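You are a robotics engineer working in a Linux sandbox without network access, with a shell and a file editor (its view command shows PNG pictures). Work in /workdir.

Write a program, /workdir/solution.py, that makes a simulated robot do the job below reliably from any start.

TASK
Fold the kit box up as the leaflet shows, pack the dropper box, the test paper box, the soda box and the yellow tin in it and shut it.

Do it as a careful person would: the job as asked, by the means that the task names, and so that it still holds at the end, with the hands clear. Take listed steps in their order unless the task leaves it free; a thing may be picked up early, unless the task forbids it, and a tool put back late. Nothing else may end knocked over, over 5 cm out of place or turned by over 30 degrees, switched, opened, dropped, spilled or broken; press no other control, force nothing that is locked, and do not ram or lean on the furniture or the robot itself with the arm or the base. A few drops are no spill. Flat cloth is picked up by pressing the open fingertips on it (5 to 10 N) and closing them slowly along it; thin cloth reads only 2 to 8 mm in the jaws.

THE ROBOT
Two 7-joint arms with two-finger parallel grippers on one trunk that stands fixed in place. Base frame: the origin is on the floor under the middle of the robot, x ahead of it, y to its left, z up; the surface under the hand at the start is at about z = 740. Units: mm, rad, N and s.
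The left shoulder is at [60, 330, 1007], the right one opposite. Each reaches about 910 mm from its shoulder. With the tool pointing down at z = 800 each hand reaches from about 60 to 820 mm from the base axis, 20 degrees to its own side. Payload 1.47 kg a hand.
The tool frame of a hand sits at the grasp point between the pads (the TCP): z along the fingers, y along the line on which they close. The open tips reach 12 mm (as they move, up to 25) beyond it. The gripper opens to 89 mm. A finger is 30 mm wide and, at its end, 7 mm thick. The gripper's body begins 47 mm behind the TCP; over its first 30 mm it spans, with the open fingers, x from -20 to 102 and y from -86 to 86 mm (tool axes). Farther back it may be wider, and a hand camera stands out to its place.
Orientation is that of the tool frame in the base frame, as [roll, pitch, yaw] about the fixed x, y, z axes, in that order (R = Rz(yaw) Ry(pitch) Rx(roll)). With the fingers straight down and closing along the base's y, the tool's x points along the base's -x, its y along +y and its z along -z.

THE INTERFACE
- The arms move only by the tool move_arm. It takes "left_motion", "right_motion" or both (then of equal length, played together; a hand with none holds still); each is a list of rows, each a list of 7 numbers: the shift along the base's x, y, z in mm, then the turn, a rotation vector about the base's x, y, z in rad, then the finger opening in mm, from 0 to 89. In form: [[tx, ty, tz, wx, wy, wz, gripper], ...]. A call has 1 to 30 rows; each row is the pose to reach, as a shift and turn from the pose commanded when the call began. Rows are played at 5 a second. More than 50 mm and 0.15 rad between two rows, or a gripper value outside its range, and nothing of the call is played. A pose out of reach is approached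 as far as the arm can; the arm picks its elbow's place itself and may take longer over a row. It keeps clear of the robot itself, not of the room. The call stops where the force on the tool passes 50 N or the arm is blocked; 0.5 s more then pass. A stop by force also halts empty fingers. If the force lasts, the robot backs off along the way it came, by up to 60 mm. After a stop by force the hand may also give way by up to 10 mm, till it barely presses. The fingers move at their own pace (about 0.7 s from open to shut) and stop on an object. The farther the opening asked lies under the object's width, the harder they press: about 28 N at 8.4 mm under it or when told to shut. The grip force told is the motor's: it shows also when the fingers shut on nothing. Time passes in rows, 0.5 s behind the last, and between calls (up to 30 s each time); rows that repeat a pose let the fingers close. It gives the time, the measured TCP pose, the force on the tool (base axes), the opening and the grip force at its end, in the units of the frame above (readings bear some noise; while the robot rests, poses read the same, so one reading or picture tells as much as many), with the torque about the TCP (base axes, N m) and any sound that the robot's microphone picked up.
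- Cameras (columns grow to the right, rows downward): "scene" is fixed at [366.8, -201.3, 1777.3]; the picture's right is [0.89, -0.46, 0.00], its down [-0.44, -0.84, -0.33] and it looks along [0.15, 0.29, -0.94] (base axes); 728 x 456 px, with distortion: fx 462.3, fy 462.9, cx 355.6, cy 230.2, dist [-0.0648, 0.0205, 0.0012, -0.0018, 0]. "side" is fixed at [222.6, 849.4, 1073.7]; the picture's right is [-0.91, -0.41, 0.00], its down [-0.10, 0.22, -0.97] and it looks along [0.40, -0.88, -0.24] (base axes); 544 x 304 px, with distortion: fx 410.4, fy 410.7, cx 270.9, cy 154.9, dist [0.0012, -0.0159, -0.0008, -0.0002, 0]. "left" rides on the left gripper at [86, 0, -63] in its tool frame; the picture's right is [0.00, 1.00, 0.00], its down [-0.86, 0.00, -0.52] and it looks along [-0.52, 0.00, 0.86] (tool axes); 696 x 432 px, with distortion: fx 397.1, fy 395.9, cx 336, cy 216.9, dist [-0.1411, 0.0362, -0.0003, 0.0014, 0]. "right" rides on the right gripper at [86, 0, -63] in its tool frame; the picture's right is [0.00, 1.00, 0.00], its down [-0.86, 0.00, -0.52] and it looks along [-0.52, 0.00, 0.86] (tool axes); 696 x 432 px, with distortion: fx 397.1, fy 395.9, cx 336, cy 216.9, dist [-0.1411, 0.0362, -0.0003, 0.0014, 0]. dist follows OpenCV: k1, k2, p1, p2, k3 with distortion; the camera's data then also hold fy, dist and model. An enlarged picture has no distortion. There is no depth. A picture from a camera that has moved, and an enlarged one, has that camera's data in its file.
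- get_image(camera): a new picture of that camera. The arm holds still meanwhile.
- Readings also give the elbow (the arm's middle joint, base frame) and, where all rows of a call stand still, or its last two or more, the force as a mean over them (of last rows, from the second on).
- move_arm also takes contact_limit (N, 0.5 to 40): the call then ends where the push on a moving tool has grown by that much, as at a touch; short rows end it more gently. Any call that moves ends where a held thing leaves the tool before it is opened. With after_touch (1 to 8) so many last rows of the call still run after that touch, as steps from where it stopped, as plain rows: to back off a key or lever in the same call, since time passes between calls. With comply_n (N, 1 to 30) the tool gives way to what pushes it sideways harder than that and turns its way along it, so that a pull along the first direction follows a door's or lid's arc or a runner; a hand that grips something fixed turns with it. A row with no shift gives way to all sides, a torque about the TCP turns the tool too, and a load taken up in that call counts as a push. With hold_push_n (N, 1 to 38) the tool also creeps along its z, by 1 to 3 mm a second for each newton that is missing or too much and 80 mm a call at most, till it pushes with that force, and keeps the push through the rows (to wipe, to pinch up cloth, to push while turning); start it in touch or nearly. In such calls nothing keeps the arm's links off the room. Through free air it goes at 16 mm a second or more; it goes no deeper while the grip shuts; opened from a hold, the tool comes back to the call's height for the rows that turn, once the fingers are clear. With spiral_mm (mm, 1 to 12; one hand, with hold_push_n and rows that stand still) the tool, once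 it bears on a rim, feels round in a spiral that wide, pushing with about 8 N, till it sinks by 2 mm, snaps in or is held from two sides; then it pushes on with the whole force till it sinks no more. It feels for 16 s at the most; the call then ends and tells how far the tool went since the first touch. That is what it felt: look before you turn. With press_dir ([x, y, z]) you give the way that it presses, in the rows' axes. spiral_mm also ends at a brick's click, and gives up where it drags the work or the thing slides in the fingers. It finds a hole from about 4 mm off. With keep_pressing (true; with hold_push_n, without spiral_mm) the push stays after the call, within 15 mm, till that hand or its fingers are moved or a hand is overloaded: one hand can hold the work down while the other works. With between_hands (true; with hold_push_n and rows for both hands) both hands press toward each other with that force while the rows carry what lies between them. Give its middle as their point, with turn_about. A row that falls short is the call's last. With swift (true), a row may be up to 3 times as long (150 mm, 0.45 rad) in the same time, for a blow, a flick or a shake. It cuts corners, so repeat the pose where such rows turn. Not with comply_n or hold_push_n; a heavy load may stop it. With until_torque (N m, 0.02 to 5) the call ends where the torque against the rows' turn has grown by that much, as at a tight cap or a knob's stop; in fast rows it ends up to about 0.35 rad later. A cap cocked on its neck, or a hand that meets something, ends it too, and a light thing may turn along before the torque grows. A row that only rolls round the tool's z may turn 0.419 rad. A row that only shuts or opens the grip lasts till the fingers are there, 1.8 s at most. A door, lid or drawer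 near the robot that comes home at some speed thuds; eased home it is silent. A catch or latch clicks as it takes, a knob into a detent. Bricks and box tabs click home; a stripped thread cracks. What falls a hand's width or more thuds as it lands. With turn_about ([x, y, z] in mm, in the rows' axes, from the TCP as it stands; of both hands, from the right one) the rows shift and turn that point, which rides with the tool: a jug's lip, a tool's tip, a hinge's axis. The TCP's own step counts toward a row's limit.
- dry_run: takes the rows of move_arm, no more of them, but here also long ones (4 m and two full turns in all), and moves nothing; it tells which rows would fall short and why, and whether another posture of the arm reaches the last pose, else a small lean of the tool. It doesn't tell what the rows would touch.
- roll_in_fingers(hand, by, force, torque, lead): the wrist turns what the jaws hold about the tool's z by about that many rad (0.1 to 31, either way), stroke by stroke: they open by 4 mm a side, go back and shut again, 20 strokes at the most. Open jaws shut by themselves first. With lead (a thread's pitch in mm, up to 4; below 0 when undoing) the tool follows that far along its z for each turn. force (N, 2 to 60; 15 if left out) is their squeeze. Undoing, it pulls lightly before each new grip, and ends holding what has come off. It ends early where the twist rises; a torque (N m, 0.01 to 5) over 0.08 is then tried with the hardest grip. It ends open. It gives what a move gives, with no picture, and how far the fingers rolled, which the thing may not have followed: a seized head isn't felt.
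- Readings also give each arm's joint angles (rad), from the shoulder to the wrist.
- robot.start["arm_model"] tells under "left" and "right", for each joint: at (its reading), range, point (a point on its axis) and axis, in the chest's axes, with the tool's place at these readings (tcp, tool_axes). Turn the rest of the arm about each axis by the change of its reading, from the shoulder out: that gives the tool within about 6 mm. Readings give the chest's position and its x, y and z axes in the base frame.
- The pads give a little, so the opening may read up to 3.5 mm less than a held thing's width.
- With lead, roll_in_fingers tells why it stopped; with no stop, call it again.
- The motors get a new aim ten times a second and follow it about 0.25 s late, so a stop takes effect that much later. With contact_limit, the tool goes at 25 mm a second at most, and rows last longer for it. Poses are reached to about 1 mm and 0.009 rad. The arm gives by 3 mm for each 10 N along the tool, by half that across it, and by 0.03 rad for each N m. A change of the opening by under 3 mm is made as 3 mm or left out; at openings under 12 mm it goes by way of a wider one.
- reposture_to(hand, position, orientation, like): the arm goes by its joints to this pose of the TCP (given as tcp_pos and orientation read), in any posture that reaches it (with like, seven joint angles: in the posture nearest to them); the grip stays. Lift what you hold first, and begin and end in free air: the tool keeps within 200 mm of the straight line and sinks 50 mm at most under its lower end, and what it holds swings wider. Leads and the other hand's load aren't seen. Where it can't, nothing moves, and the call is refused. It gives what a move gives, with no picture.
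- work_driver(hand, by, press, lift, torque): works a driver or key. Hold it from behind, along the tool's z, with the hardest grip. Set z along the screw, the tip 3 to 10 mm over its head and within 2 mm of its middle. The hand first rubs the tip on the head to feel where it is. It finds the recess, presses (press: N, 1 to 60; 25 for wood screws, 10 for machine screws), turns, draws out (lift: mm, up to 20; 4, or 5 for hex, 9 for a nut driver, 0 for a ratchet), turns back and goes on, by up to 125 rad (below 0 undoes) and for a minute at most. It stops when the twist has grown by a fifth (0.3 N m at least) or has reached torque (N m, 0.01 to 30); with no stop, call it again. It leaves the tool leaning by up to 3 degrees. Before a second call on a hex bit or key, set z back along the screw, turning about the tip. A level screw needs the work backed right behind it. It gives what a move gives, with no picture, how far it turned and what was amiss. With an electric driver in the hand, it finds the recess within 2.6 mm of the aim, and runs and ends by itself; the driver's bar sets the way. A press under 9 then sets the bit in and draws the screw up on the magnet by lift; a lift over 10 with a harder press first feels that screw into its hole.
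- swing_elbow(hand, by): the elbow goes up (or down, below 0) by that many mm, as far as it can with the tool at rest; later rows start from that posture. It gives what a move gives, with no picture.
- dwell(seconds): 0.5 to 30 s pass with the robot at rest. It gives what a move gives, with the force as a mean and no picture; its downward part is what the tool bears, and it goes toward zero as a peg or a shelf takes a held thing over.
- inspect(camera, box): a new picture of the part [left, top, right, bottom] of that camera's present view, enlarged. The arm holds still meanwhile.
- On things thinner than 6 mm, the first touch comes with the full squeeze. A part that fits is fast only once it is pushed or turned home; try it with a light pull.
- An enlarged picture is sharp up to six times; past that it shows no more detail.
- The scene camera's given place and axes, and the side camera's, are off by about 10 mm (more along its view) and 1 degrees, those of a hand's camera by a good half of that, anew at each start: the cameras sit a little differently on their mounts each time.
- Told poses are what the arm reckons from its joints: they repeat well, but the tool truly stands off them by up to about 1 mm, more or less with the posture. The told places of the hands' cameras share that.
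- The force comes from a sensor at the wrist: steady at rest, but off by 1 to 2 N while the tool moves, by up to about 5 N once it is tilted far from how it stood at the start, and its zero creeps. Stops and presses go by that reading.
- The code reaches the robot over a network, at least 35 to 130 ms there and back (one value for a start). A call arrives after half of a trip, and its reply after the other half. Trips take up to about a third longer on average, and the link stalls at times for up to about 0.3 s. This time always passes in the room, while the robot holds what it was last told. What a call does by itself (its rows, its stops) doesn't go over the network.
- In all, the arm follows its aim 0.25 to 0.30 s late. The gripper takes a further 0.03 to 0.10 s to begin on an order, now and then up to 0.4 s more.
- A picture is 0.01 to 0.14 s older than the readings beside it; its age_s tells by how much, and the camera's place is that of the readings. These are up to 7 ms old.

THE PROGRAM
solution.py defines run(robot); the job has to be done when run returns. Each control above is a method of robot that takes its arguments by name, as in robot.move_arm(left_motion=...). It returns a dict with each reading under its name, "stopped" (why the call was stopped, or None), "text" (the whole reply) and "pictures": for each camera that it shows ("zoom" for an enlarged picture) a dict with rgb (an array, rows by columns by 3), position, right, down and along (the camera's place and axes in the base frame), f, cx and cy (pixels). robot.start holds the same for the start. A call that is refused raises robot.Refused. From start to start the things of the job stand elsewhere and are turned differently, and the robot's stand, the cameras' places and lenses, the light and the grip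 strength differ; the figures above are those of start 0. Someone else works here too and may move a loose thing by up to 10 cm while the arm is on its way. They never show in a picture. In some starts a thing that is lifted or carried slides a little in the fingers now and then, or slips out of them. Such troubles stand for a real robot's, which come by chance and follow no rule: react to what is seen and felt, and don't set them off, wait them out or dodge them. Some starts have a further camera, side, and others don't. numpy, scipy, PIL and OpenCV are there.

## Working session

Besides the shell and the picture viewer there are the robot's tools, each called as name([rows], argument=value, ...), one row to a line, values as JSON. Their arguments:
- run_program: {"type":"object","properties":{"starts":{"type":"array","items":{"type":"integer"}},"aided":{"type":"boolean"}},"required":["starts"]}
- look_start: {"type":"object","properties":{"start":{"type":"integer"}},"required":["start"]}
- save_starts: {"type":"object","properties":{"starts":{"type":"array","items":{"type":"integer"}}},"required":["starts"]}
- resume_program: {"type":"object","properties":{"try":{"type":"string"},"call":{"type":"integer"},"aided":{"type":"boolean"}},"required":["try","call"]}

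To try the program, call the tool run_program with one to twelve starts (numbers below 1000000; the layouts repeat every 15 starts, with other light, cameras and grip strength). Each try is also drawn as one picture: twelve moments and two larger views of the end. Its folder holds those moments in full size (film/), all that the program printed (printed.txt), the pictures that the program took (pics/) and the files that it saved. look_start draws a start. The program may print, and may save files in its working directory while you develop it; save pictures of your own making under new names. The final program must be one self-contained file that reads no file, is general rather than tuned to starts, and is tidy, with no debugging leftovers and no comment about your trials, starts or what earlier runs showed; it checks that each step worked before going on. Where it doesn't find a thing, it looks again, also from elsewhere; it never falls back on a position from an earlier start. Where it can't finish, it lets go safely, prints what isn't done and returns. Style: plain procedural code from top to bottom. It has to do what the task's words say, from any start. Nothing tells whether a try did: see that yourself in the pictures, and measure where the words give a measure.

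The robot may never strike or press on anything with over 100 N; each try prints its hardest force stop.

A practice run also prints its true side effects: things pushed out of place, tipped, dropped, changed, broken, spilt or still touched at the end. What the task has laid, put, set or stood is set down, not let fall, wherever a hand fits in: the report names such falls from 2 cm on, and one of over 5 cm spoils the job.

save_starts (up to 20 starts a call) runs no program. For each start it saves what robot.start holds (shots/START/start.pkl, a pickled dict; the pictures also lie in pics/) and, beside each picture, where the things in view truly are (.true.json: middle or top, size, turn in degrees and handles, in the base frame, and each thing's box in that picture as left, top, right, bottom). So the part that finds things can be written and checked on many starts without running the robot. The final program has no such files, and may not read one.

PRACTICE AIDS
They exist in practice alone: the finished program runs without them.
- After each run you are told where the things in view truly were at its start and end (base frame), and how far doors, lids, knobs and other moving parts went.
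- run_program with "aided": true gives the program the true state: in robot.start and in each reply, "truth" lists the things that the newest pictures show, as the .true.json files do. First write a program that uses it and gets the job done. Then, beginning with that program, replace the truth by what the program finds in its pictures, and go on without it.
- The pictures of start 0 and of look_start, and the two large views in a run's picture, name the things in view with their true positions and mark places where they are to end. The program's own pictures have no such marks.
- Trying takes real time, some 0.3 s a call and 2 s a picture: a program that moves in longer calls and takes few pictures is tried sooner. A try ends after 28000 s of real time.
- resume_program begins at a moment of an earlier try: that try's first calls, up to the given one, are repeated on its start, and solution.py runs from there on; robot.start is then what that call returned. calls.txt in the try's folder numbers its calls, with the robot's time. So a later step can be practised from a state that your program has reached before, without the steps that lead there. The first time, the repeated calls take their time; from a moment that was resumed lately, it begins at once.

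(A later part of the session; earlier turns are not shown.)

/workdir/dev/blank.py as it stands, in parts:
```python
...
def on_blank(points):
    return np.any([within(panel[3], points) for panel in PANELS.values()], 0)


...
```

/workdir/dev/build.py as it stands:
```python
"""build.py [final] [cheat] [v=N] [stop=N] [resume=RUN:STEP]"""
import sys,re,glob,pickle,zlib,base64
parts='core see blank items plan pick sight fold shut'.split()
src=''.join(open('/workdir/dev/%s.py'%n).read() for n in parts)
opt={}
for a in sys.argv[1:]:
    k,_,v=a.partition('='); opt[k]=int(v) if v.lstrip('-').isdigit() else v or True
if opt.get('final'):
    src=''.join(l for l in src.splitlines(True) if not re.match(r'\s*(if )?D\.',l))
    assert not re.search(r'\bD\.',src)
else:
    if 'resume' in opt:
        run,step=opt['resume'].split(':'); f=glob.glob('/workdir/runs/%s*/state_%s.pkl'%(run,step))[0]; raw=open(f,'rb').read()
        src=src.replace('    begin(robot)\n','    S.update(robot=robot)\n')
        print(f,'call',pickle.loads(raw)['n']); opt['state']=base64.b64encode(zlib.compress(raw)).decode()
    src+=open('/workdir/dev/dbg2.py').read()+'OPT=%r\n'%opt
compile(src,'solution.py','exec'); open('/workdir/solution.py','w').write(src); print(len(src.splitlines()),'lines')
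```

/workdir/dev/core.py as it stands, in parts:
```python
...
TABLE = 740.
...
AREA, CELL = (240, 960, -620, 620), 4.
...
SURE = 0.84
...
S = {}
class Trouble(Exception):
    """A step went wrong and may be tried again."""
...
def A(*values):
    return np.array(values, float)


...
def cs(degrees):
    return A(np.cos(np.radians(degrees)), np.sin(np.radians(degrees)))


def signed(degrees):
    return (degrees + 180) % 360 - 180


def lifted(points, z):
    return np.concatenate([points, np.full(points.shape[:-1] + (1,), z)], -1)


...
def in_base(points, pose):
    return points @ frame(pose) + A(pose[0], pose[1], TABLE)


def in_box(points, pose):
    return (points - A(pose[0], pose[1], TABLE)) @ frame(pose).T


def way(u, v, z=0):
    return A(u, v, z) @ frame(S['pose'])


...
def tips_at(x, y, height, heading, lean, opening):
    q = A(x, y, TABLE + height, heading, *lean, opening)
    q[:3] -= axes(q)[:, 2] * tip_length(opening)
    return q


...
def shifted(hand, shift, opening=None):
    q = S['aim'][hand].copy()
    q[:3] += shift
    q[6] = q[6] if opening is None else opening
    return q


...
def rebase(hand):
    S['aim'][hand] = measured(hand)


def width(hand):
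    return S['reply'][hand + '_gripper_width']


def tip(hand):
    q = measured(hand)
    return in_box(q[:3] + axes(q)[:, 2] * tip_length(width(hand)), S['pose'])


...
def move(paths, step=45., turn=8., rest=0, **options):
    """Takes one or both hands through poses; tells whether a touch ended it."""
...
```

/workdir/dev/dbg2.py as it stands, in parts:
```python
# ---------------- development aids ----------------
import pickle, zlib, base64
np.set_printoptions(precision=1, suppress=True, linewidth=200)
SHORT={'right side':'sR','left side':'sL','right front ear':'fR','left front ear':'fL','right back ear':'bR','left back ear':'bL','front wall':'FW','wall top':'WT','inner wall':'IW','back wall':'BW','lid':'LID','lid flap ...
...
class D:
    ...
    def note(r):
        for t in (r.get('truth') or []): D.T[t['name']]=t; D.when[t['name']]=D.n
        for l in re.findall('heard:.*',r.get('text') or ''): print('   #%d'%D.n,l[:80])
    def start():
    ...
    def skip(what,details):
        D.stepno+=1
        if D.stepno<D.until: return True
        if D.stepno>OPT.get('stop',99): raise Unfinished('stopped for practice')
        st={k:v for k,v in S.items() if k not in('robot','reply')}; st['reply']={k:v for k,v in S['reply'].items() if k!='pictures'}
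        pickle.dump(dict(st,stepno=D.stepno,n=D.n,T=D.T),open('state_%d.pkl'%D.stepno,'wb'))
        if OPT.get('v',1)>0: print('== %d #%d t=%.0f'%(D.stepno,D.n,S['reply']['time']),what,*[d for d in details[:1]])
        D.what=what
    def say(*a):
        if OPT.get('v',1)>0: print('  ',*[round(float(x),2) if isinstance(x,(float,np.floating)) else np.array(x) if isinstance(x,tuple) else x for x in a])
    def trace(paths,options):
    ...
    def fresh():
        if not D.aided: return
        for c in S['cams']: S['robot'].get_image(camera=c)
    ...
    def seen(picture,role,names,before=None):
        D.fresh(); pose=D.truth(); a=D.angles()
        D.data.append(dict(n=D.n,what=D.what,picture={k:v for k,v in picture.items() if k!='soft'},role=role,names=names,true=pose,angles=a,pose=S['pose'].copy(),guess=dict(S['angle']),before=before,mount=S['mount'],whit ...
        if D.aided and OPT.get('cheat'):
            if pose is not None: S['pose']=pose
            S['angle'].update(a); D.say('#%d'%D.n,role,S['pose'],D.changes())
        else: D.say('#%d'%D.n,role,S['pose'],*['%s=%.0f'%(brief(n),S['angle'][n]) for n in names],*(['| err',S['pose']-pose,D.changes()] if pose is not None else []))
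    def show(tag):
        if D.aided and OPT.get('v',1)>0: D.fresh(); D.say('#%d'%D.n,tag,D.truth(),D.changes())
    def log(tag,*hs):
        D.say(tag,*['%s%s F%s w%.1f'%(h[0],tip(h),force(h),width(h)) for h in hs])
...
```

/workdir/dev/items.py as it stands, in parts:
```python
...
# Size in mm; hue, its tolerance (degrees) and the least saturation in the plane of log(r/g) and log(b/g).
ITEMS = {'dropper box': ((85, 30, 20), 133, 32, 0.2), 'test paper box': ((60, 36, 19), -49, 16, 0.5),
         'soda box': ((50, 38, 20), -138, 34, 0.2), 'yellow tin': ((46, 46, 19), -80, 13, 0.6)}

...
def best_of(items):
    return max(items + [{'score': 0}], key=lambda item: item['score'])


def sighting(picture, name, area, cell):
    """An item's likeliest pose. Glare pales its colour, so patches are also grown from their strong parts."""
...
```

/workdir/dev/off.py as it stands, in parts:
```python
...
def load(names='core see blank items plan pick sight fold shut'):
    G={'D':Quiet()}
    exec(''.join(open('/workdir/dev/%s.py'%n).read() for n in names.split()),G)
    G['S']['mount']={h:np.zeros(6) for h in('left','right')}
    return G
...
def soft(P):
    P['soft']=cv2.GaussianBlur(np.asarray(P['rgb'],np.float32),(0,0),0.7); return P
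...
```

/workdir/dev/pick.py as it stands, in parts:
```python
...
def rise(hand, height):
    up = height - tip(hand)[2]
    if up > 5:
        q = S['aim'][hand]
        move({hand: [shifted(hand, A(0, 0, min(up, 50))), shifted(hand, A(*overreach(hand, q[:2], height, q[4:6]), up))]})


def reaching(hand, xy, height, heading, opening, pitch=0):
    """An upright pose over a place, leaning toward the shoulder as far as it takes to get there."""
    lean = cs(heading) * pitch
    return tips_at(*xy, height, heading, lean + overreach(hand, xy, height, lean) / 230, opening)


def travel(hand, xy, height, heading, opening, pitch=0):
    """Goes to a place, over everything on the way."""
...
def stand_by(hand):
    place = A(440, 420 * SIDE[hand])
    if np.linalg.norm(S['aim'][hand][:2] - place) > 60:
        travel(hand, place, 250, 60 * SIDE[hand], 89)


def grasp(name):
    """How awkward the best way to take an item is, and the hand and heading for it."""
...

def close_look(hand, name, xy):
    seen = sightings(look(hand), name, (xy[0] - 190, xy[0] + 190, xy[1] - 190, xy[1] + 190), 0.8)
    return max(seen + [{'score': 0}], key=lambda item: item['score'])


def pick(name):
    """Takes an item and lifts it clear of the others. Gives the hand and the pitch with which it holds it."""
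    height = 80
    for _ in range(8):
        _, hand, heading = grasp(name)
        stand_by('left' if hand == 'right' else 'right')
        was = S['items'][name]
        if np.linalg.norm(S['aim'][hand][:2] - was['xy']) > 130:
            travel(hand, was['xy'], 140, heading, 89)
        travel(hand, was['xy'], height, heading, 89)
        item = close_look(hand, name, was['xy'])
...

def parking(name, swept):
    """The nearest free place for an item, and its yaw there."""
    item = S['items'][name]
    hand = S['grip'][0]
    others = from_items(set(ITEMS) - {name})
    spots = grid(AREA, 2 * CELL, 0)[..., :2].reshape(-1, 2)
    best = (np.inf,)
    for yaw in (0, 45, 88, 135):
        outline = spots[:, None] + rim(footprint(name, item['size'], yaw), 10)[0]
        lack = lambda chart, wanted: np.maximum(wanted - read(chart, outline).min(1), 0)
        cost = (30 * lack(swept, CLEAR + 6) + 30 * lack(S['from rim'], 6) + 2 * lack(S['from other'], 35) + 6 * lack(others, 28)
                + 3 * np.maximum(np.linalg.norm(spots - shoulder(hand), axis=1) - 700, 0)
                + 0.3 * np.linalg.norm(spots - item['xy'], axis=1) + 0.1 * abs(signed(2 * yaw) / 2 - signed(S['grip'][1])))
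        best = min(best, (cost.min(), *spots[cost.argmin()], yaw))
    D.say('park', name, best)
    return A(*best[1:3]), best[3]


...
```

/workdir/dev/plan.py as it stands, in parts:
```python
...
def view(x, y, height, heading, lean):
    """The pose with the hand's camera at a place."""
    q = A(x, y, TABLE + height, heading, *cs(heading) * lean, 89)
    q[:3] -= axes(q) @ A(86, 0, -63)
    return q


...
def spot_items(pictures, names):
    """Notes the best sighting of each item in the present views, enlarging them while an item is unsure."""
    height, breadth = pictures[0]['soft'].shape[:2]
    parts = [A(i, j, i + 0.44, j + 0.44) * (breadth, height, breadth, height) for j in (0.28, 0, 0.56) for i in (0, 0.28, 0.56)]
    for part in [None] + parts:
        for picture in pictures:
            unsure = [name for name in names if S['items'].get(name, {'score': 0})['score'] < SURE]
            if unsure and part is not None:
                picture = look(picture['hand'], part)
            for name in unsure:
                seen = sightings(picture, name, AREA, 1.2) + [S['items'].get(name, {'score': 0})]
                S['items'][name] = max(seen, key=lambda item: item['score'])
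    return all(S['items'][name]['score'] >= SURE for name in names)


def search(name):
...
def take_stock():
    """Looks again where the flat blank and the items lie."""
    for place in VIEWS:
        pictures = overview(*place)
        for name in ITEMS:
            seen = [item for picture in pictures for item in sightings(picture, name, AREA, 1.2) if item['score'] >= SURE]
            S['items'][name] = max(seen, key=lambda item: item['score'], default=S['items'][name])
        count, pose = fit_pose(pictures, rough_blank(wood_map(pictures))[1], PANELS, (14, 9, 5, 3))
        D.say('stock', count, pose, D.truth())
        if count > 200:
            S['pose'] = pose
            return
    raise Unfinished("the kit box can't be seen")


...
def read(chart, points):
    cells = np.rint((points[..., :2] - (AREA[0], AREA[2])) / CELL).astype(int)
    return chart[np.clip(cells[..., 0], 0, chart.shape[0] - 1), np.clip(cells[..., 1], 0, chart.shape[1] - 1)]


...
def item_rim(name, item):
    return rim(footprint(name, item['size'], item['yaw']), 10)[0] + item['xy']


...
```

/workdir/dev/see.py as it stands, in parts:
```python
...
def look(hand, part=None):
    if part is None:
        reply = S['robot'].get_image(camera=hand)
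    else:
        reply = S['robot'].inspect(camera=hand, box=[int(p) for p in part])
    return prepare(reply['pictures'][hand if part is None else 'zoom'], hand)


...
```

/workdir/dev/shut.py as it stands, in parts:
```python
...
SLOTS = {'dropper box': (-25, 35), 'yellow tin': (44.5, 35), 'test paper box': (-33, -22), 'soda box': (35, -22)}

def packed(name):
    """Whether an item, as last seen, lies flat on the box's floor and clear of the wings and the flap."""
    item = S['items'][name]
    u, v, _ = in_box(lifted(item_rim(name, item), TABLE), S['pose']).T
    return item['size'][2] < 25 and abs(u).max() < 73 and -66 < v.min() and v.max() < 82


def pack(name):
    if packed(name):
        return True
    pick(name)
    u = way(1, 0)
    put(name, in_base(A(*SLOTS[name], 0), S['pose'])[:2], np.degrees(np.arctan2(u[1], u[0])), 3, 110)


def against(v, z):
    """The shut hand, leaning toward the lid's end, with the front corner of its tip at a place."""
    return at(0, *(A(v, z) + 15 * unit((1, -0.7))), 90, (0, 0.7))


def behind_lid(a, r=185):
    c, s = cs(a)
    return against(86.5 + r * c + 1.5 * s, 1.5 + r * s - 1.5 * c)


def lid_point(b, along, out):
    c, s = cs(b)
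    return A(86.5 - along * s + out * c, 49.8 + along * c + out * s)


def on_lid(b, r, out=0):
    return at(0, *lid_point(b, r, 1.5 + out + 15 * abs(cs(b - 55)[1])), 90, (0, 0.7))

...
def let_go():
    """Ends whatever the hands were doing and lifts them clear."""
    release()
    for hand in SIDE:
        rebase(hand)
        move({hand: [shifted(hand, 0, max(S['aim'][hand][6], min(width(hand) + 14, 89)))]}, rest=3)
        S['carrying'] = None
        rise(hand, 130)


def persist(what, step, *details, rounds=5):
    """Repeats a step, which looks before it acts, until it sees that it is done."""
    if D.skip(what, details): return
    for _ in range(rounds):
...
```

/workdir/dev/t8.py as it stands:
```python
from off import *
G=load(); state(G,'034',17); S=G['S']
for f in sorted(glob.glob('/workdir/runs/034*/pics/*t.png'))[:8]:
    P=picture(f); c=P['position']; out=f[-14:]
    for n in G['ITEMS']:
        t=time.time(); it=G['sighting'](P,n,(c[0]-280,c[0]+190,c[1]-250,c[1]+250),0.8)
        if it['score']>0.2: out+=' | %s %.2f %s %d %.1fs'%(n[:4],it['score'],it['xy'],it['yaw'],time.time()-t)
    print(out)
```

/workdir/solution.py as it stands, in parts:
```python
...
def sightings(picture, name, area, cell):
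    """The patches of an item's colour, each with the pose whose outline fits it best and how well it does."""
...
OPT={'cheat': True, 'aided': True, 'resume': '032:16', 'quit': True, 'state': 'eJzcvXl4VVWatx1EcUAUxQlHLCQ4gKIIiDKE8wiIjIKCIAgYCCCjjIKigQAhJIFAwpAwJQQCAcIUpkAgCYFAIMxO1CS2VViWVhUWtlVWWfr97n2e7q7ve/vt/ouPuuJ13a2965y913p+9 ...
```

View /workdir/v/out.png

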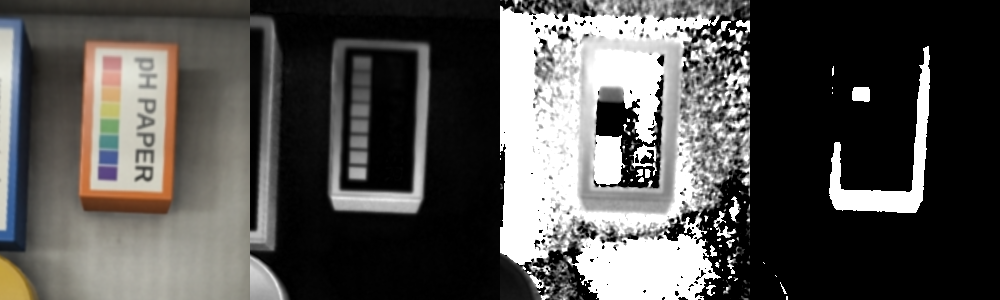

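```bash
cd /workdir/dev; python3 - <<'E'
p='items.py'; s=open(p).read()
s=s.replace("((60, 36, 19), -49, 16, 0.5)","((60, 36, 19), -43, 22, 0.5)").replace("-80, 13, 0.6","-80, 14, 0.6")
open(p,'w').write(s)
p='plan.py'; s=open(p).read()
s=s.replace("""                seen = sightings(picture, name, AREA, 1.2) + [S['items'].get(name, {'score': 0})]
                S['items'][name] = max(seen, key=lambda item: item['score'])
""","""                S['items'][name] = best_of([sighting(picture, name, AREA, 1.2), S['items'].get(name, {'score': 0})])
""")
s=s.replace("""            seen = [item for picture in pictures for item in sightings(picture, name, AREA, 1.2) if item['score'] >= SURE]
            S['items'][name] = max(seen, key=lambda item: item['score'], default=S['items'][name])
""","""            item = best_of([sighting(picture, name, AREA, 1.2) for picture in pictures])
            S['items'][name] = item if item['score'] >= SURE else S['items'][name]
""")
open(p,'w').write(s)
p='pick.py'; s=open(p).read()
i=s.index('def close_look'); j=s.index('def parking')
s=s[:i]+'''def around(xy, radius):
    return xy[0] - radius, xy[0] + radius, xy[1] - radius, xy[1] + radius


def close_in(name):
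    """Brings a hand over an item and makes sure of its pose from there."""
    for height, turn in ((80, 0), (190, 0), (110, 25), (80, 0), (190, 0), (110, -25), (80, 0)):
        _, hand, heading = grasp(name)
        stand_by('left' if hand == 'right' else 'right')
        was = S['items'][name]['xy']
        travel(hand, was, height, heading + turn, 89)
        item = sighting(look(hand), name, around(was, 190), 0.8)
        D.item(name, item, hand, heading)
        if item['score'] >= SURE:
            S['items'][name] = item
            if np.linalg.norm(item['xy'] - was) < 30 and grasp(name)[1] == hand:
                return
        elif height == 190:
            search(name)
    raise Trouble("the %s can't be made out" % name)


def take(name):
    """Grips an item across its narrow way."""
    _, hand, heading = grasp(name)
    item = S['items'][name]
    across, top = item['size'][1:]
    lean = reaching(hand, item['xy'], 30, heading, 0)[4:6]
    floor = 3 * on_blank(in_box(A(*item['xy'], TABLE), S['pose']))
    low = max(top - 14, 3 + abs(lean @ cs(heading)) * 15 + abs(lean @ cs(heading + 90)) * (across / 2 + 12))
    pose = lambda z, opening: tips_at(*(item['xy'] + lean * (z - top / 2)), floor + z, heading, lean, opening)
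    travel(hand, item['xy'], top + 60, heading, across + 16)
    move({hand: [pose(top + 30, across + 16), pose(top + 12, across + 16)]}, step=20, rest=2)
    if move({hand: [pose(low, across + 16)]}, step=4, contact_limit=6):
        raise Trouble('a finger lands beside the %s too soon' % name)
    move({hand: [pose(low, across - 9)]}, rest=3)
    D.say('grip', name, width(hand), low, lean)
    if not -5 < width(hand) - across < 2.5:
        raise Trouble('the %s is not in the jaws' % name)
    S['carrying'] = dict(name=name, hand=hand, heading=heading, pitch=lean @ cs(heading), low=low, width=width(hand))


def put(xy, yaw, floor, level):
    """Carries the held item at a level, feels it down on a floor and lets go."""
    grip = S['carrying']
    hand, heading, opening = grip['hand'], signed(2 * yaw) / 2, S['aim'][grip['hand']][6]

    def pose(z, along=0):
        return reaching(hand, xy + cs(heading) * (along + grip['pitch'] * (z - 10)), floor + z, heading, opening, grip['pitch'])
    move({hand: [shifted(hand, A(0, 0, 20))]}, step=10)
    travel(hand, xy, level, heading, opening, grip['pitch'])
    for along in (0, 4, -4):
        if width(hand) < grip['width'] - 4:
            raise Trouble('the %s has slipped out' % grip['name'])
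        move({hand: [pose(grip['low'] + 30, along)]}, step=20, rest=2)
        touched = move({hand: [pose(grip['low'] - 4, along)]}, step=2.5, contact_limit=4)
        D.say('put', grip['name'], touched, tip(hand), grip['low'], width(hand))
        if tip(hand)[2] < floor + grip['low'] + 14:
            break
    move({hand: [shifted(hand, 0, grip['width'] + 10)]}, rest=3)
    S['carrying'] = None
    S['items'][grip['name']].update(xy=xy, yaw=heading, score=0)
    rise(hand, 100)


'''+s[j:]
s=s.replace("hand = S['grip'][0]","hand = S['carrying']['hand']").replace("signed(S['grip'][1])","signed(S['carrying']['heading'])")
s=s.replace("""        pick(name)
        put(name, *parking(name, swept), 0, 45)
""","""        close_in(name)
        take(name)
        put(*parking(name, swept), 0, 50)
""")
open(p,'w').write(s)
p='shut.py'; s=open(p).read()
i=s.index('def packed'); j=s.index('def against')
s=s[:i]+'''def packed(name):
    """Whether an item was last seen on the box's floor, clear of where the wings and the flap go."""
    item = S['items'][name]
    u, v, _ = in_box(lifted(item_rim(name, item), TABLE), S['pose']).T
    return item['score'] >= SURE and item['size'][2] < 42 and abs(u).max() < 73 and -66 < v.min() and v.max() < 82


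def look_inside():
    """Looks straight down into the box and notes its pose and what lies in it."""
    stand_by(S['L'])
    rise(S['F'], 150)
    move({S['F']: [view(*S['pose'][:2], 290, 0, -0.6)]}, rest=3)
    picture = look(S['F'])
    D.seen(picture, 'top', ())
    for name in ITEMS:
        item = sighting(picture, name, around(S['pose'], 110), 0.8)
        if item['score'] >= SURE:
            S['items'][name] = item
            D.item(name, item, 'top', 0)


def pack(name):
    look_inside()
    if not packed(name):
        close_in(name)
    if packed(name):
        return True
    take(name)
    put(in_base(A(*SLOTS[name], 0), S['pose'])[:2], S['pose'][2], 3, 110)


'''+s[j:]
s=s.replace('''        rebase(hand)
        move({hand: [shifted(hand, 0, max(S['aim'][hand][6], min(width(hand) + 14, 89)))]}, rest=3)
        S['carrying'] = None
        rise(hand, 130)
''','''        rebase(hand)
        if S['carrying'] and S['carrying']['hand'] == hand:
            grip, S['carrying'] = S['carrying'], None
            S['items'][grip['name']].update(xy=S['aim'][hand][:2].copy(), score=0)
            if width(hand) > grip['width'] - 4:
                move({hand: [shifted(hand, A(0, 0, -tip(hand)[2]))]}, step=4, contact_limit=5)
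        move({hand: [shifted(hand, 0, max(S['aim'][hand][6], min(width(hand) + 12, 89)))]}, rest=3)
        rise(hand, 130)
''')
open(p,'w').write(s)
E
python3 t8.py; python3 build.py cheat aided resume=032:16 quit
```

```text
/368_right.png | drop 0.97 [535.3  35.3] 178 0.5s
s/373_left.png | yell 0.92 [768.3 315.8] 0 0.1s
s/386_left.png | drop 0.92 [532.7  35. ] 178 0.3s | yell 0.85 [602.1  32.3] 0 0.1s
s/390_left.png | test 0.97 [489.1 332. ] 48 0.2s | yell 0.48 [586.  460.8] 0 0.2s
s/403_left.png | drop 0.94 [535.9  34.7] 178 0.2s | test 0.95 [532.8  91.6] 178 0.3s | yell 0.68 [599.   31.8] 0 0.2s
/407_right.png | test 0.22 [ 496.7 -553.1] 102 0.3s | soda 0.94 [ 463.4 -425. ] 94 0.4s
/410_right.png | soda 0.95 [ 462.8 -426.2] 94 0.2s
/412_right.png | test 0.26 [ 496.7 -554.8] 104 0.3s | soda 0.94 [ 463.3 -424.8] 94 0.4s
/workdir/runs/032_start5/state_16.pkl call 320
1291 lines
```

resume_program(try="032_start5", call=320, aided=true)

```text
start 5: the program ran to its end; ended at 798 s after 126 calls; force stops 0; side effects: none; picture: runs/035_start5/film.png
truly, at the start (base frame, mm): kit box middle [631.0, 114.0, 741.0], turned -177.0 degrees; dropper box middle [666.0, -342.0, 750.0], turned -174.0 degrees; kit box inside top [631.0, 112.0, 743.0], turned -177.0 degrees; test paper box middle [488.0, 331.0, 749.0], turned -132.0 degrees; soda box middle [462.0, -425.0, 750.0], turned -86.0 degrees; yellow tin middle [768.0, 315.0, 749.0], turned -132.0 degrees; kit box right front ear middle [520.0, 221.0, 741.0], turned to -0.0 degrees (shut 90.0, open 0.0); kit box right side middle [525.0, 109.0, 741.0], turned to 0.0 degrees (shut 90.0, open 0.0); kit box right lid wing middle [545.0, -110.0, 741.0], turned to 0.0 degrees (shut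 90.0, open 0.0); kit box front wall middle [625.0, 224.0, 741.0], turned to -0.0 degrees (shut 90.0, open 0.0); kit box right back ear middle [530.0, -1.0, 741.0], turned to 0.0 degrees (shut 90.0, open 0.0); kit box wall top middle [624.0, 252.0, 741.0], turned to -0.0 degrees (shut 90.0, open 0.0); kit box inner wall middle [623.0, 279.0, 741.0], turned to 0.0 degrees (shut 90.0, open 0.0); kit box lid flap middle [646.0, -203.0, 741.0], turned to 0.0 degrees (shut 90.0, open 0.0); kit box lid middle [641.0, -102.0, 741.0], turned to 0.0 degrees (shut 90.0, open 0.0); kit box back wall middle [636.0, 3.0, 741.0], turned to -0.0 degrees (shut 90.0, open 0.0)
truly, at the end (base frame, mm): kit box middle [561.0, 74.0, 741.0], turned 179.0 degrees; kit box inside top [561.0, 72.0, 743.0], turned 179.0 degrees; clothes peg middle [495.0, 506.0, 745.0], turned -70.0 degrees; silica gel tin middle [495.0, -561.0, 746.0], turned -90.0 degrees; peg pot middle [610.0, 491.0, 760.0], turned -90.0 degrees; small crucible middle [510.0, -641.0, 754.0], turned -90.0 degrees; crucible shelf middle [610.0, -561.0, 754.0], turned -20.0 degrees; kit box wall top middle [564.0, 157.0, 789.0], turned to 92.3 degrees (shut 90.0, open 0.0); kit box front wall middle [564.0, 160.0, 766.0], turned to 89.4 degrees (shut 90.0, open 0.0); kit box inner wall middle [563.0, 153.0, 766.0], turned to 86.9 degrees (shut 90.0, open 0.0); kit box lid flap middle [563.0, 149.0, 765.0], turned to 85.4 degrees (shut 90.0, open 0.0); kit box right side middle [480.0, 76.0, 766.0], turned to 89.5 degrees (shut 90.0, open 0.0); kit box right lid wing middle [484.0, 71.0, 768.0], turned to 88.0 degrees (shut 90.0, open 0.0); desiccator bowl middle [660.0, -701.0, 770.0], turned -90.0 degrees; kit box lid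 middle [561.0, 66.0, 787.0], turned to 94.3 degrees (shut 90.0, open 0.0); desiccator lid middle [760.0, -571.0, 765.0], turned -90.0 degrees
truly, parts that move: kit box right front ear turns from 90 (shut) to 0 (open) degrees: -0 at the start, -0 to 90.9 on the way, 89.6 at the end; kit box right side turns from 90 (shut) to 0 (open) degrees: 0 at the start, 0 to 89.6 on the way, 89.5 at the end; kit box right lid wing turns from 90 (shut) to 0 (open) degrees: 0 at the start, 0 to 88.2 on the way, 88 at the end; kit box front wall turns from 90 (shut) to 0 (open) degrees: -0 at the start, -0 to 90.5 on the way, 89.4 at the end; kit box right back ear turns from 90 (shut) to 0 (open) degrees: 0 at the start, 0 to 90 on the way, 89.4 at the end; kit box wall top turns from 90 (shut) to 0 (open) degrees: -0 at the start, -0 to 92.3 on the way, 92.3 at the end; kit box inner wall turns from 90 (shut) to 0 (open) degrees: 0 at the start, 0 to 87.2 on the way, 86.9 at the end; kit box lid flap turns from 90 (shut) to 0 (open) degrees: 0 at the start, 0 to 103.7 on the way, 85.4 at the end
== 16 #320 t=574 packing the yellow tin yellow tin
   #326 top [560.2  70.8 178.7] front w=89 wall to=92 inner w=87 back wa=39 side+=89 back ea+=85 side-=89 back ea-=86 wing-=88
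   see dropper box top 0 0.98 [537.5  34.8] err [-0.5  0.8] 0
   see yellow tin left 0 0.92 [768.1 315.8] err [0.1 0.8] -48
   grip yellow tin 45.5 5.0 [0. 0.]
   put yellow tin True [43.9 35.2  8.1] 5.0 45.5
   #344 top [560.2  70.8 178.7] front e+=89
   see dropper box top 0 0.98 [537.9  34.7] err [-0.1  0.7] 0
   see yellow tin left 0 0 None 
   see yellow tin left 0 0.92 [600.4  35.5] err [-3.6  0.5] -46
== 17 #350 t=622 packing the test paper box test paper box
   #354 top [560.2  70.8 178.7] 
   see dropper box top 0 0.98 [537.9  34.8] err [-0.1  0.8] 0
   see test paper box left 228 0.97 [489.1 332. ] err [1.1 1. ] 0
   grip test paper box 35.6 5.0 [-0. -0.]
   put test paper box True [-32.6 -22.2   6.3] 5.0 35.6
   #372 top [560.2  70.8 178.7] 
   see dropper box top 0 0.98 [537.8  34.8] err [-0.2  0.8] 0
   see test paper box top 0 0.98 [530.4  94.5] err [0.4 0.5] 1
== 18 #372 t=657 packing the soda box soda box
   #376 top [560.2  70.8 178.7] 
   see dropper box top 0 0.98 [537.9  34.8] err [-0.1  0.8] 0
   see test paper box top 0 0.98 [530.4  94.5] err [0.4 0.5] 1
   see soda box right 94 0.94 [ 463.1 -424.5] err [1.1 0.5] 0
   grip soda box 38.0 6.0 [-0.  0.]
   put soda box True [ 34.5 -22.    7.5] 6.0 38.0
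   #397 top [560.2  70.8 178.7] 
   see dropper box top 0 0.98 [537.8  34.6] err [-0.2  0.6] 0
   see test paper box top 0 0.98 [530.7  94.1] err [0.7 0.1] -1
   see soda box top 0 0.97 [595.   91.9] err [-0.  -0.1] 2
== 19 #397 t=706 shutting the lid
   #401 F [560.2  70.8 178.7] flap=50
   #405 L [560.3  70.9 178.7] wing+=89 front e-=89
   hold front wall l[  1.  -75.9  51.5] F[-10.2  -1.1  23.2] w0.0
   #413 46 [561.6  70.6 178.3] back wa=90 lid=45 back ea+=90 back ea-=90
   #414 SHORT left 14.7 [-0.8  0.1 -0.8]
   #418 68 [561.6  71.9 178.4] lid=66
   #424 backed [561.7  72.3 178.3] lid=69
   #427 tucked [562.   71.6 178.7] back wa=85 lid=75 flap=99
   #431 open [561.3  73.6 178.5] lid=84 flap=91
   home l[  0.2 -68.7  39.2] F[-0.1  0.4  0.4] w72.0 r[ -0.9 100.4  27.5] F[-0.8  0.4  0.2] w0.0
   #440 F [561.4  73.7 178.5] back wa=87 lid=94 flap=85
The kit box is folded, packed and shut.
   #446 end [561.4  73.6 178.4]
```

```bash
cd /workdir/dev
python3 - <<'E'
p='dbg2.py'; s=open(p).read()
s=s.replace("import pickle, zlib, base64\n","""import pickle, zlib, base64, builtins
def print(*a,loud=True):
    with open('log.txt','a') as f: builtins.print(*a,file=f)
    if loud or OPT.get('v',1)>0: builtins.print(*a)
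""")
s=s.replace("""        if OPT.get('v',1)>0: print('== %d #%d t=%.0f'%(D.stepno,D.n,S['reply']['time']),what,*[d for d in details[:1]])""","""        print('== %d #%d t=%.0f'%(D.stepno,D.n,S['reply']['time']),what,*[d for d in details[:1] if d is not None and str(d) not in what],loud=False)""")
s=s.replace("""        if OPT.get('v',1)>0: print('  ',*[round(float(x),2) if isinstance(x,(float,np.floating)) else np.array(x) if isinstance(x,tuple) else x for x in a])""","""        print('  ',*[round(float(x),2) if isinstance(x,(float,np.floating)) else np.array(x) if isinstance(x,tuple) else x for x in a],loud=False)""")
s=s.replace("print('   #%d'%D.n,l[:80])","print('   #%d'%D.n,l[:80],loud='click' not in l)")
s=s.replace("if D.aided and OPT.get('v',1)>0: D.fresh()","if D.aided: D.fresh()")
open(p,'w').write(s)
E
cd ..; python3 - <<'E'
import pickle,cv2,numpy as np
L=pickle.load(open('/workdir/runs/035_start5/looks.pkl','rb'))
print([(d['n'],d['role']) for d in L])
ims=[np.asarray(L[k]['picture']['rgb']) for k in (5,6,7,8)]
cv2.imwrite('/workdir/v/out.png',np.vstack([np.hstack(ims[:2]),np.hstack(ims[2:])])[...,::-1])
E
```

```text
[(326, 'top'), (344, 'top'), (354, 'top'), (372, 'top'), (376, 'top'), (397, 'top'), (401, 'F'), (405, 'L'), (440, 'F')]
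```

View /workdir/v/out.png

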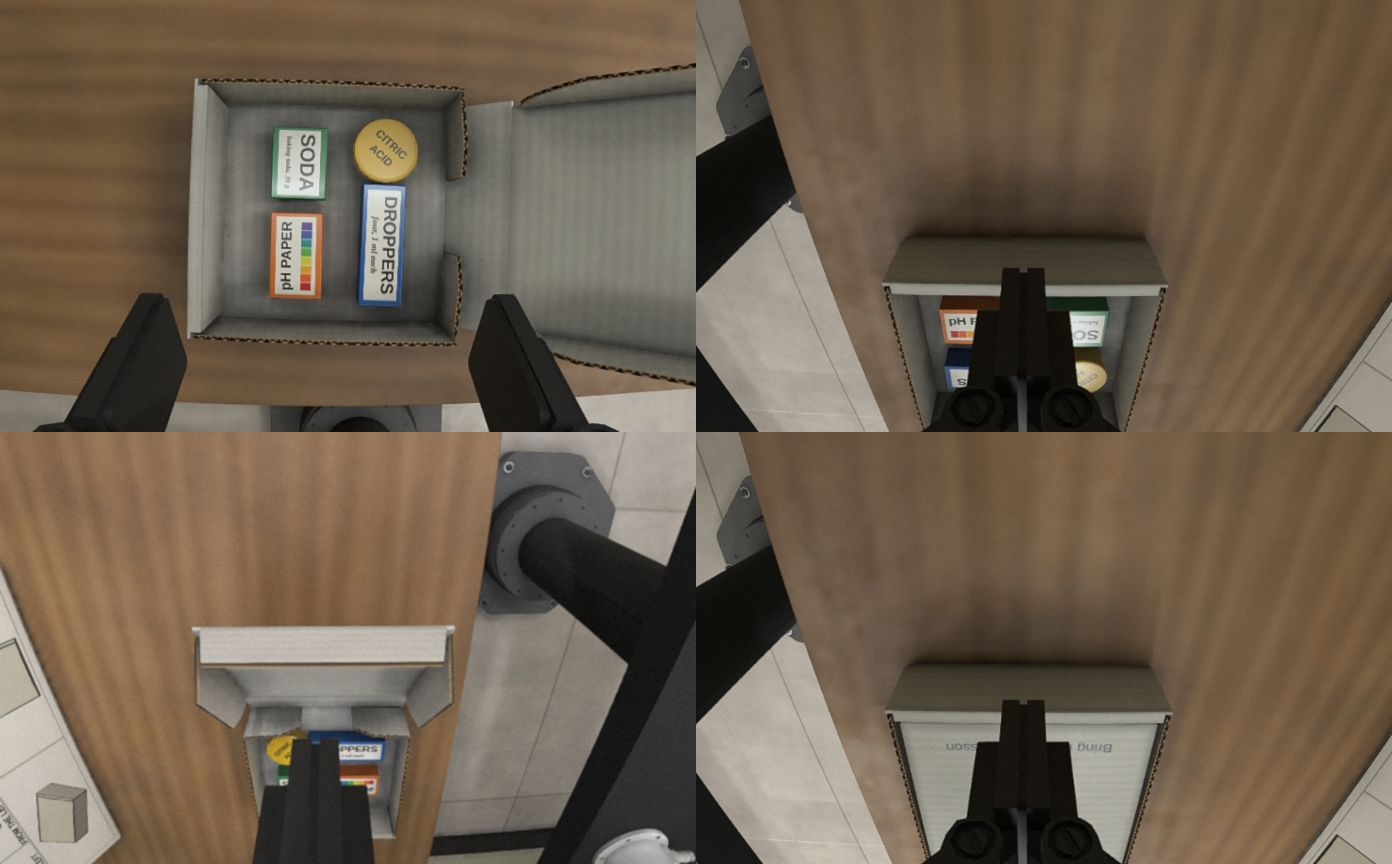

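```bash
cd /workdir/dev; sed -i "s/-80, 14, 0.6/-80, 14, 0.4/" items.py; cat > t8.py <<'E'
from off import *
G=load(); S=G['S']
for d in pickle.load(open('/workdir/runs/035_start5/looks.pkl','rb')):
    if d['role']!='top': continue
    S.update(mount=d['mount'],white=d['white']); P=soft(d['picture']); it=G['sighting'](P,'yellow tin',G['around'](d['pose'],110),0.8); print(it)
E
python3 t8.py; python3 build.py cheat v=0 quit
```

```text
{'score': 0}
{'score': 0.9530002462689394, 'xy': array([604.3,  35.2]), 'yaw': 0, 'size': array([46., 46., 19.])}
{'score': 0.9543292718386914, 'xy': array([604.2,  35.5]), 'yaw': 0, 'size': array([46., 46., 19.])}
{'score': 0.9471144698177822, 'xy': array([604.3,  35.5]), 'yaw': 0, 'size': array([46., 46., 19.])}
{'score': 0.9553515898613503, 'xy': array([604.1,  35.6]), 'yaw': 0, 'size': array([46., 46., 19.])}
{'score': 0.9497764637351038, 'xy': array([604.6,  31.7]), 'yaw': 0, 'size': array([46., 46., 19.])}
1294 lines
```

run_program(starts=[3,4,6], aided=true)

```text
start 3: the program ran to its end; ended at 439 s after 232 calls; force stops 1, the hardest at 50 N; side effects: none; picture: runs/036_start3/film.png
truly, at the start (base frame, mm): kit box middle [546.0, -1.0, 741.0], turned 17.0 degrees; dropper box middle [813.0, -287.0, 750.0], turned 89.0 degrees; kit box inside top [545.0, 0.0, 743.0], turned 17.0 degrees; test paper box middle [657.0, 230.0, 749.0], turned 116.0 degrees; soda box middle [547.0, -315.0, 750.0], turned 31.0 degrees; yellow tin middle [630.0, 339.0, 749.0], turned -72.0 degrees; kit box left lid wing middle [391.0, 181.0, 741.0], turned to 0.0 degrees (shut 90.0, open 0.0); kit box lid middle [483.0, 206.0, 741.0], turned to -0.0 degrees (shut 90.0, open 0.0); kit box lid flap middle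 [454.0, 302.0, 741.0], turned to 0.0 degrees (shut 90.0, open 0.0); kit box left back ear middle [413.0, 73.0, 741.0], turned to 0.0 degrees (shut 90.0, open 0.0); kit box back wall middle [514.0, 105.0, 741.0], turned to -0.0 degrees (shut 90.0, open 0.0); kit box right lid wing middle [573.0, 236.0, 741.0], turned to 0.0 degrees (shut 90.0, open 0.0); kit box left front ear middle [477.0, -140.0, 741.0], turned to -0.0 degrees (shut 90.0, open 0.0); kit box right back ear middle [615.0, 135.0, 741.0], turned to 0.0 degrees (shut 90.0, open 0.0); kit box left side middle [445.0, -32.0, 741.0], turned to 0.0 degrees (shut 90.0, open 0.0); kit box inner wall middle [594.0, -159.0, 741.0], turned to 0.0 degrees (shut 90.0, open 0.0)
truly, at the end (base frame, mm): kit box middle [565.0, -61.0, 741.0], turned 4.0 degrees; dropper box middle [813.0, -287.0, 750.0], turned 89.0 degrees; kit box inside top [565.0, -60.0, 743.0], turned 4.0 degrees; test paper box middle [696.0, 275.0, 749.0], turned 88.0 degrees; soda box middle [547.0, -315.0, 750.0], turned 31.0 degrees; yellow tin middle [630.0, 339.0, 749.0], turned -72.0 degrees; silica gel tin middle [495.0, -511.0, 746.0], turned -90.0 degrees; clothes peg middle [495.0, 556.0, 745.0], turned -70.0 degrees; small crucible middle [510.0, -591.0, 754.0], turned -90.0 degrees; crucible shelf middle [610.0, -511.0, 754.0], turned -20.0 degrees; kit box lid flap middle [544.0, 255.0, 742.0], turned to 0.2 degrees (shut 90.0, open 0.0); peg pot middle [610.0, 541.0, 760.0], turned -90.0 degrees; kit box inner wall middle [574.0, -192.0, 802.0], turned to 0.5 degrees (shut 90.0, open 0.0); kit box wall top middle [573.0, -185.0, 776.0], turned to 35.2 degrees (shut 90.0, open 0.0); small crucible middle [510.0, -661.0, 754.0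], turned -90.0 degrees; kit box left front ear middle [511.0, -151.0, 773.0], turned to 85.5 degrees (shut 90.0, open 0.0)
truly, parts that move: kit box left lid wing turns from 90 (shut) to 0 (open) degrees: 0 at the start, 0 to 0.2 on the way, 0.2 at the end; kit box lid turns from 90 (shut) to 0 (open) degrees: -0 at the start, -0.4 to -0 on the way, 0 at the end; kit box lid flap turns from 90 (shut) to 0 (open) degrees: 0 at the start, 0 to 0.2 on the way, 0.2 at the end; kit box left back ear turns from 90 (shut) to 0 (open) degrees: 0 at the start, -0.4 to 147.4 on the way, 86.6 at the end; kit box back wall turns from 90 (shut) to 0 (open) degrees: -0 at the start, -0 to 1.6 on the way, -0 at the end; kit box right lid wing turns from 90 (shut) to 0 (open) degrees: 0 at the start, 0 to 0.3 on the way, 0.3 at the end; kit box left front ear turns from 90 (shut) to 0 (open) degrees: -0 at the start, -0.3 to 146.1 on the way, 85.5 at the end; kit box right back ear turns from 90 (shut) to 0 (open) degrees: 0 at the start, -1.3 to 145.1 on the way, 85 at the end
   #214 stopped: stopped in row 1 (left hand): the force on the tool passed its limit at 50 N (the readings r[  0.6 -88.3  74.9] F[ 0.8 -0.5 -0.1]
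raising the front wall: stopped in row 1 (left hand): the force on the tool passed its limit at 50 N (the readings are from after the stop); the commanded pose is now the measured one
Not done: raising the front wall did not work.

start 4: the program ran to its end; ended at 192 s after 96 calls; force stops 0; side effects: none; picture: runs/036_start4/film.png
truly, at the start (base frame, mm): kit box middle [606.0, 70.0, 741.0], turned 174.0 degrees; dropper box middle [648.0, -390.0, 750.0], turned 141.0 degrees; kit box inside top [606.0, 68.0, 743.0], turned 174.0 degrees; test paper box middle [811.0, 211.0, 749.0], turned -107.0 degrees; soda box middle [786.0, -47.0, 750.0], turned 138.0 degrees; yellow tin middle [492.0, 278.0, 749.0], turned -19.0 degrees; kit box right lid wing middle [486.0, -138.0, 741.0], turned to 0.0 degrees (shut 90.0, open 0.0); kit box right back ear middle [489.0, -28.0, 741.0], turned to 0.0 degrees (shut 90.0, open 0.0); kit box lid middle [582.0, -145.0, 741.0], turned to 0.0 degrees (shut 90.0, open 0.0); kit box lid flap middle [571.0, -246.0, 741.0], turned to 0.0 degrees (shut 90.0, open 0.0); kit box right front ear middle [513.0, 193.0, 741.0], turned to -0.0 degrees (shut 90.0, open 0.0); kit box back wall middle [593.0, -40.0, 741.0], turned to -0.0 degrees (shut 90.0, open 0.0); kit box right side middle [501.0, 81.0, 741.0], turned to 0.0 degrees (shut 90.0, open 0.0); kit box left lid wing middle [676.0, -159.0, 741.0], turned to 0.0 degrees (shut 90.0, open 0.0); kit box wall top middle [621.0, 207.0, 741.0], turned to -0.0 degrees (shut 90.0, open 0.0); kit box front wall middle [618.0, 180.0, 741.0], turned to -0.0 degrees (shut 90.0, open 0.0)
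truly, at the end (base frame, mm): kit box middle [609.0, 79.0, 742.0], turned 179.0 degrees; dropper box middle [648.0, -390.0, 750.0], turned 141.0 degrees; kit box inside top [609.0, 78.0, 743.0], turned 179.0 degrees; test paper box middle [811.0, 211.0, 749.0], turned -107.0 degrees; soda box middle [751.0, -245.0, 750.0], turned 134.0 degrees; yellow tin middle [495.0, 315.0, 749.0], turned -19.0 degrees; clothes peg middle [545.0, 456.0, 745.0], turned -70.0 degrees; peg pot middle [660.0, 441.0, 760.0], turned -90.0 degrees; silica gel tin middle [545.0, -611.0, 746.0], turned -90.0 degrees; kit box right front ear middle [505.0, 194.0, 742.0], turned to 0.0 degrees (shut 90.0, open 0.0); kit box lid flap middle [603.0, -238.0, 742.0], turned to 0.1 degrees (shut 90.0, open 0.0); kit box inner wall middle [612.0, 245.0, 742.0], turned to -0.0 degrees (shut 90.0, open 0.0); kit box wall top middle [611.0, 218.0, 742.0], turned to -0.0 degrees (shut 90.0, open 0.0); small crucible middle [560.0, -691.0, 754.0], turned -90.0 degrees; kit box front wall middle [611.0, 190.0, 742.0], turned to 0.2 degrees (shut 90.0, open 0.0); crucible shelf middle [660.0, -611.0, 754.0], turned -20.0 degrees
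truly, parts that move: kit box right lid wing turns from 90 (shut) to 0 (open) degrees: 0 at the start, 0 to 0.1 on the way, 0.1 at the end; kit box right back ear turns from 90 (shut) to 0 (open) degrees: 0 at the start, 0 to 0.2 on the way, 0.2 at the end; kit box lid turns from 90 (shut) to 0 (open) degrees: 0 at the start, -0.1 to 0 on the way, 0 at the end; kit box lid flap turns from 90 (shut) to 0 (open) degrees: 0 at the start, 0 to 0.1 on the way, 0.1 at the end; kit box right front ear turns from 90 (shut) to 0 (open) degrees: -0 at the start, -0 to -0 on the way, 0 at the end; kit box back wall turns from 90 (shut) to 0 (open) degrees: -0 at the start, -0 to 0.2 on the way, -0 at the end; kit box right side turns from 90 (shut) to 0 (open) degrees: 0 at the start, 0 to 0.2 on the way, 0.2 at the end; kit box left lid wing turns from 90 (shut) to 0 (open) degrees: 0 at the start, 0 to 0.1 on the way, 0.1 at the end
folding a side: the table is not felt beside the card
Not done: folding a side did not work.

start 6: the program ran to its end; ended at 865 s after 451 calls; force stops 0; side effects: none; picture: runs/036_start6/film.png
truly, at the start (base frame, mm): kit box middle [619.0, 162.0, 741.0], turned 145.0 degrees; dropper box middle [557.0, -244.0, 750.0], turned -110.0 degrees; kit box inside top [618.0, 161.0, 743.0], turned 145.0 degrees; test paper box middle [541.0, 363.0, 749.0], turned -152.0 degrees; soda box middle [746.0, -143.0, 750.0], turned 113.0 degrees; yellow tin middle [727.0, 409.0, 749.0], turned -132.0 degrees; kit box lid flap middle [436.0, -96.0, 741.0], turned to 0.0 degrees (shut 90.0, open 0.0); kit box lid middle [494.0, -14.0, 741.0], turned to 0.0 degrees (shut 90.0, open 0.0); kit box left lid wing middle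 [570.0, -72.0, 741.0], turned to 0.0 degrees (shut 90.0, open 0.0); kit box right lid wing middle [414.0, 39.0, 741.0], turned to 0.0 degrees (shut 90.0, open 0.0); clothes peg middle [495.0, 606.0, 745.0], turned -70.0 degrees; kit box back wall middle [555.0, 72.0, 741.0], turned to -0.0 degrees (shut 90.0, open 0.0); kit box left back ear middle [642.0, 12.0, 741.0], turned to 0.0 degrees (shut 90.0, open 0.0); kit box right back ear middle [469.0, 134.0, 741.0], turned to 0.0 degrees (shut 90.0, open 0.0); peg pot middle [610.0, 591.0, 760.0], turned -90.0 degrees; silica gel tin middle [495.0, -461.0, 746.0], turned -90.0 degrees
truly, at the end (base frame, mm): kit box middle [563.0, 72.0, 741.0], turned 178.0 degrees; dropper box middle [536.0, 38.0, 753.0], turned 178.0 degrees; kit box inside top [563.0, 71.0, 743.0], turned 178.0 degrees; test paper box middle [541.0, 363.0, 749.0], turned -152.0 degrees; soda box middle [746.0, -143.0, 750.0], turned 113.0 degrees; yellow tin middle [644.0, 432.0, 749.0], turned -130.0 degrees; silica gel tin middle [495.0, -461.0, 746.0], turned -90.0 degrees; small crucible middle [510.0, -541.0, 754.0], turned -90.0 degrees; kit box lid flap middle [556.0, -180.0, 892.0], turned to 50.0 degrees (shut 90.0, open 0.0); crucible shelf middle [610.0, -461.0, 754.0], turned -20.0 degrees; clothes peg middle [495.0, 606.0, 745.0], turned -70.0 degrees; peg pot middle [610.0, 591.0, 760.0], turned -90.0 degrees; kit box right lid wing middle [481.0, -105.0, 839.0], turned to 89.7 degrees (shut 90.0, open 0.0); kit box right front ear middle [513.0, 157.0, 766.0], turned to 89.6 degrees (shut 90.0, open 0.0); kit box wall top middle [566.0, 156.0, 790.0], turned to 89.8 degrees (shut 90.0, open 0.0); desiccator bowl middle [660.0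, -601.0, 770.0], turned -90.0 degrees
truly, parts that move: kit box lid flap turns from 90 (shut) to 0 (open) degrees: 0 at the start, 0 to 159.1 on the way, 50 at the end; kit box lid turns from 90 (shut) to 0 (open) degrees: 0 at the start, -0.5 to 12.5 on the way, -0.5 at the end; kit box left lid wing turns from 90 (shut) to 0 (open) degrees: 0 at the start, 0 to 154.8 on the way, 91.1 at the end; kit box right lid wing turns from 90 (shut) to 0 (open) degrees: 0 at the start, 0 to 152 on the way, 89.7 at the end; kit box back wall turns from 90 (shut) to 0 (open) degrees: -0 at the start, -0.2 to 90.5 on the way, 38.8 at the end; kit box left back ear turns from 90 (shut) to 0 (open) degrees: 0 at the start, -1.9 to 146.6 on the way, 86 at the end; kit box right back ear turns from 90 (shut) to 0 (open) degrees: 0 at the start, -0.3 to 146.5 on the way, 86.1 at the end; kit box right side turns from 90 (shut) to 0 (open) degrees: 0 at the start, 0 to 132.2 on the way, 89.2 at the end
packing the yellow tin: the yellow tin is not in the jaws
Not done: packing the yellow tin did not work.
```

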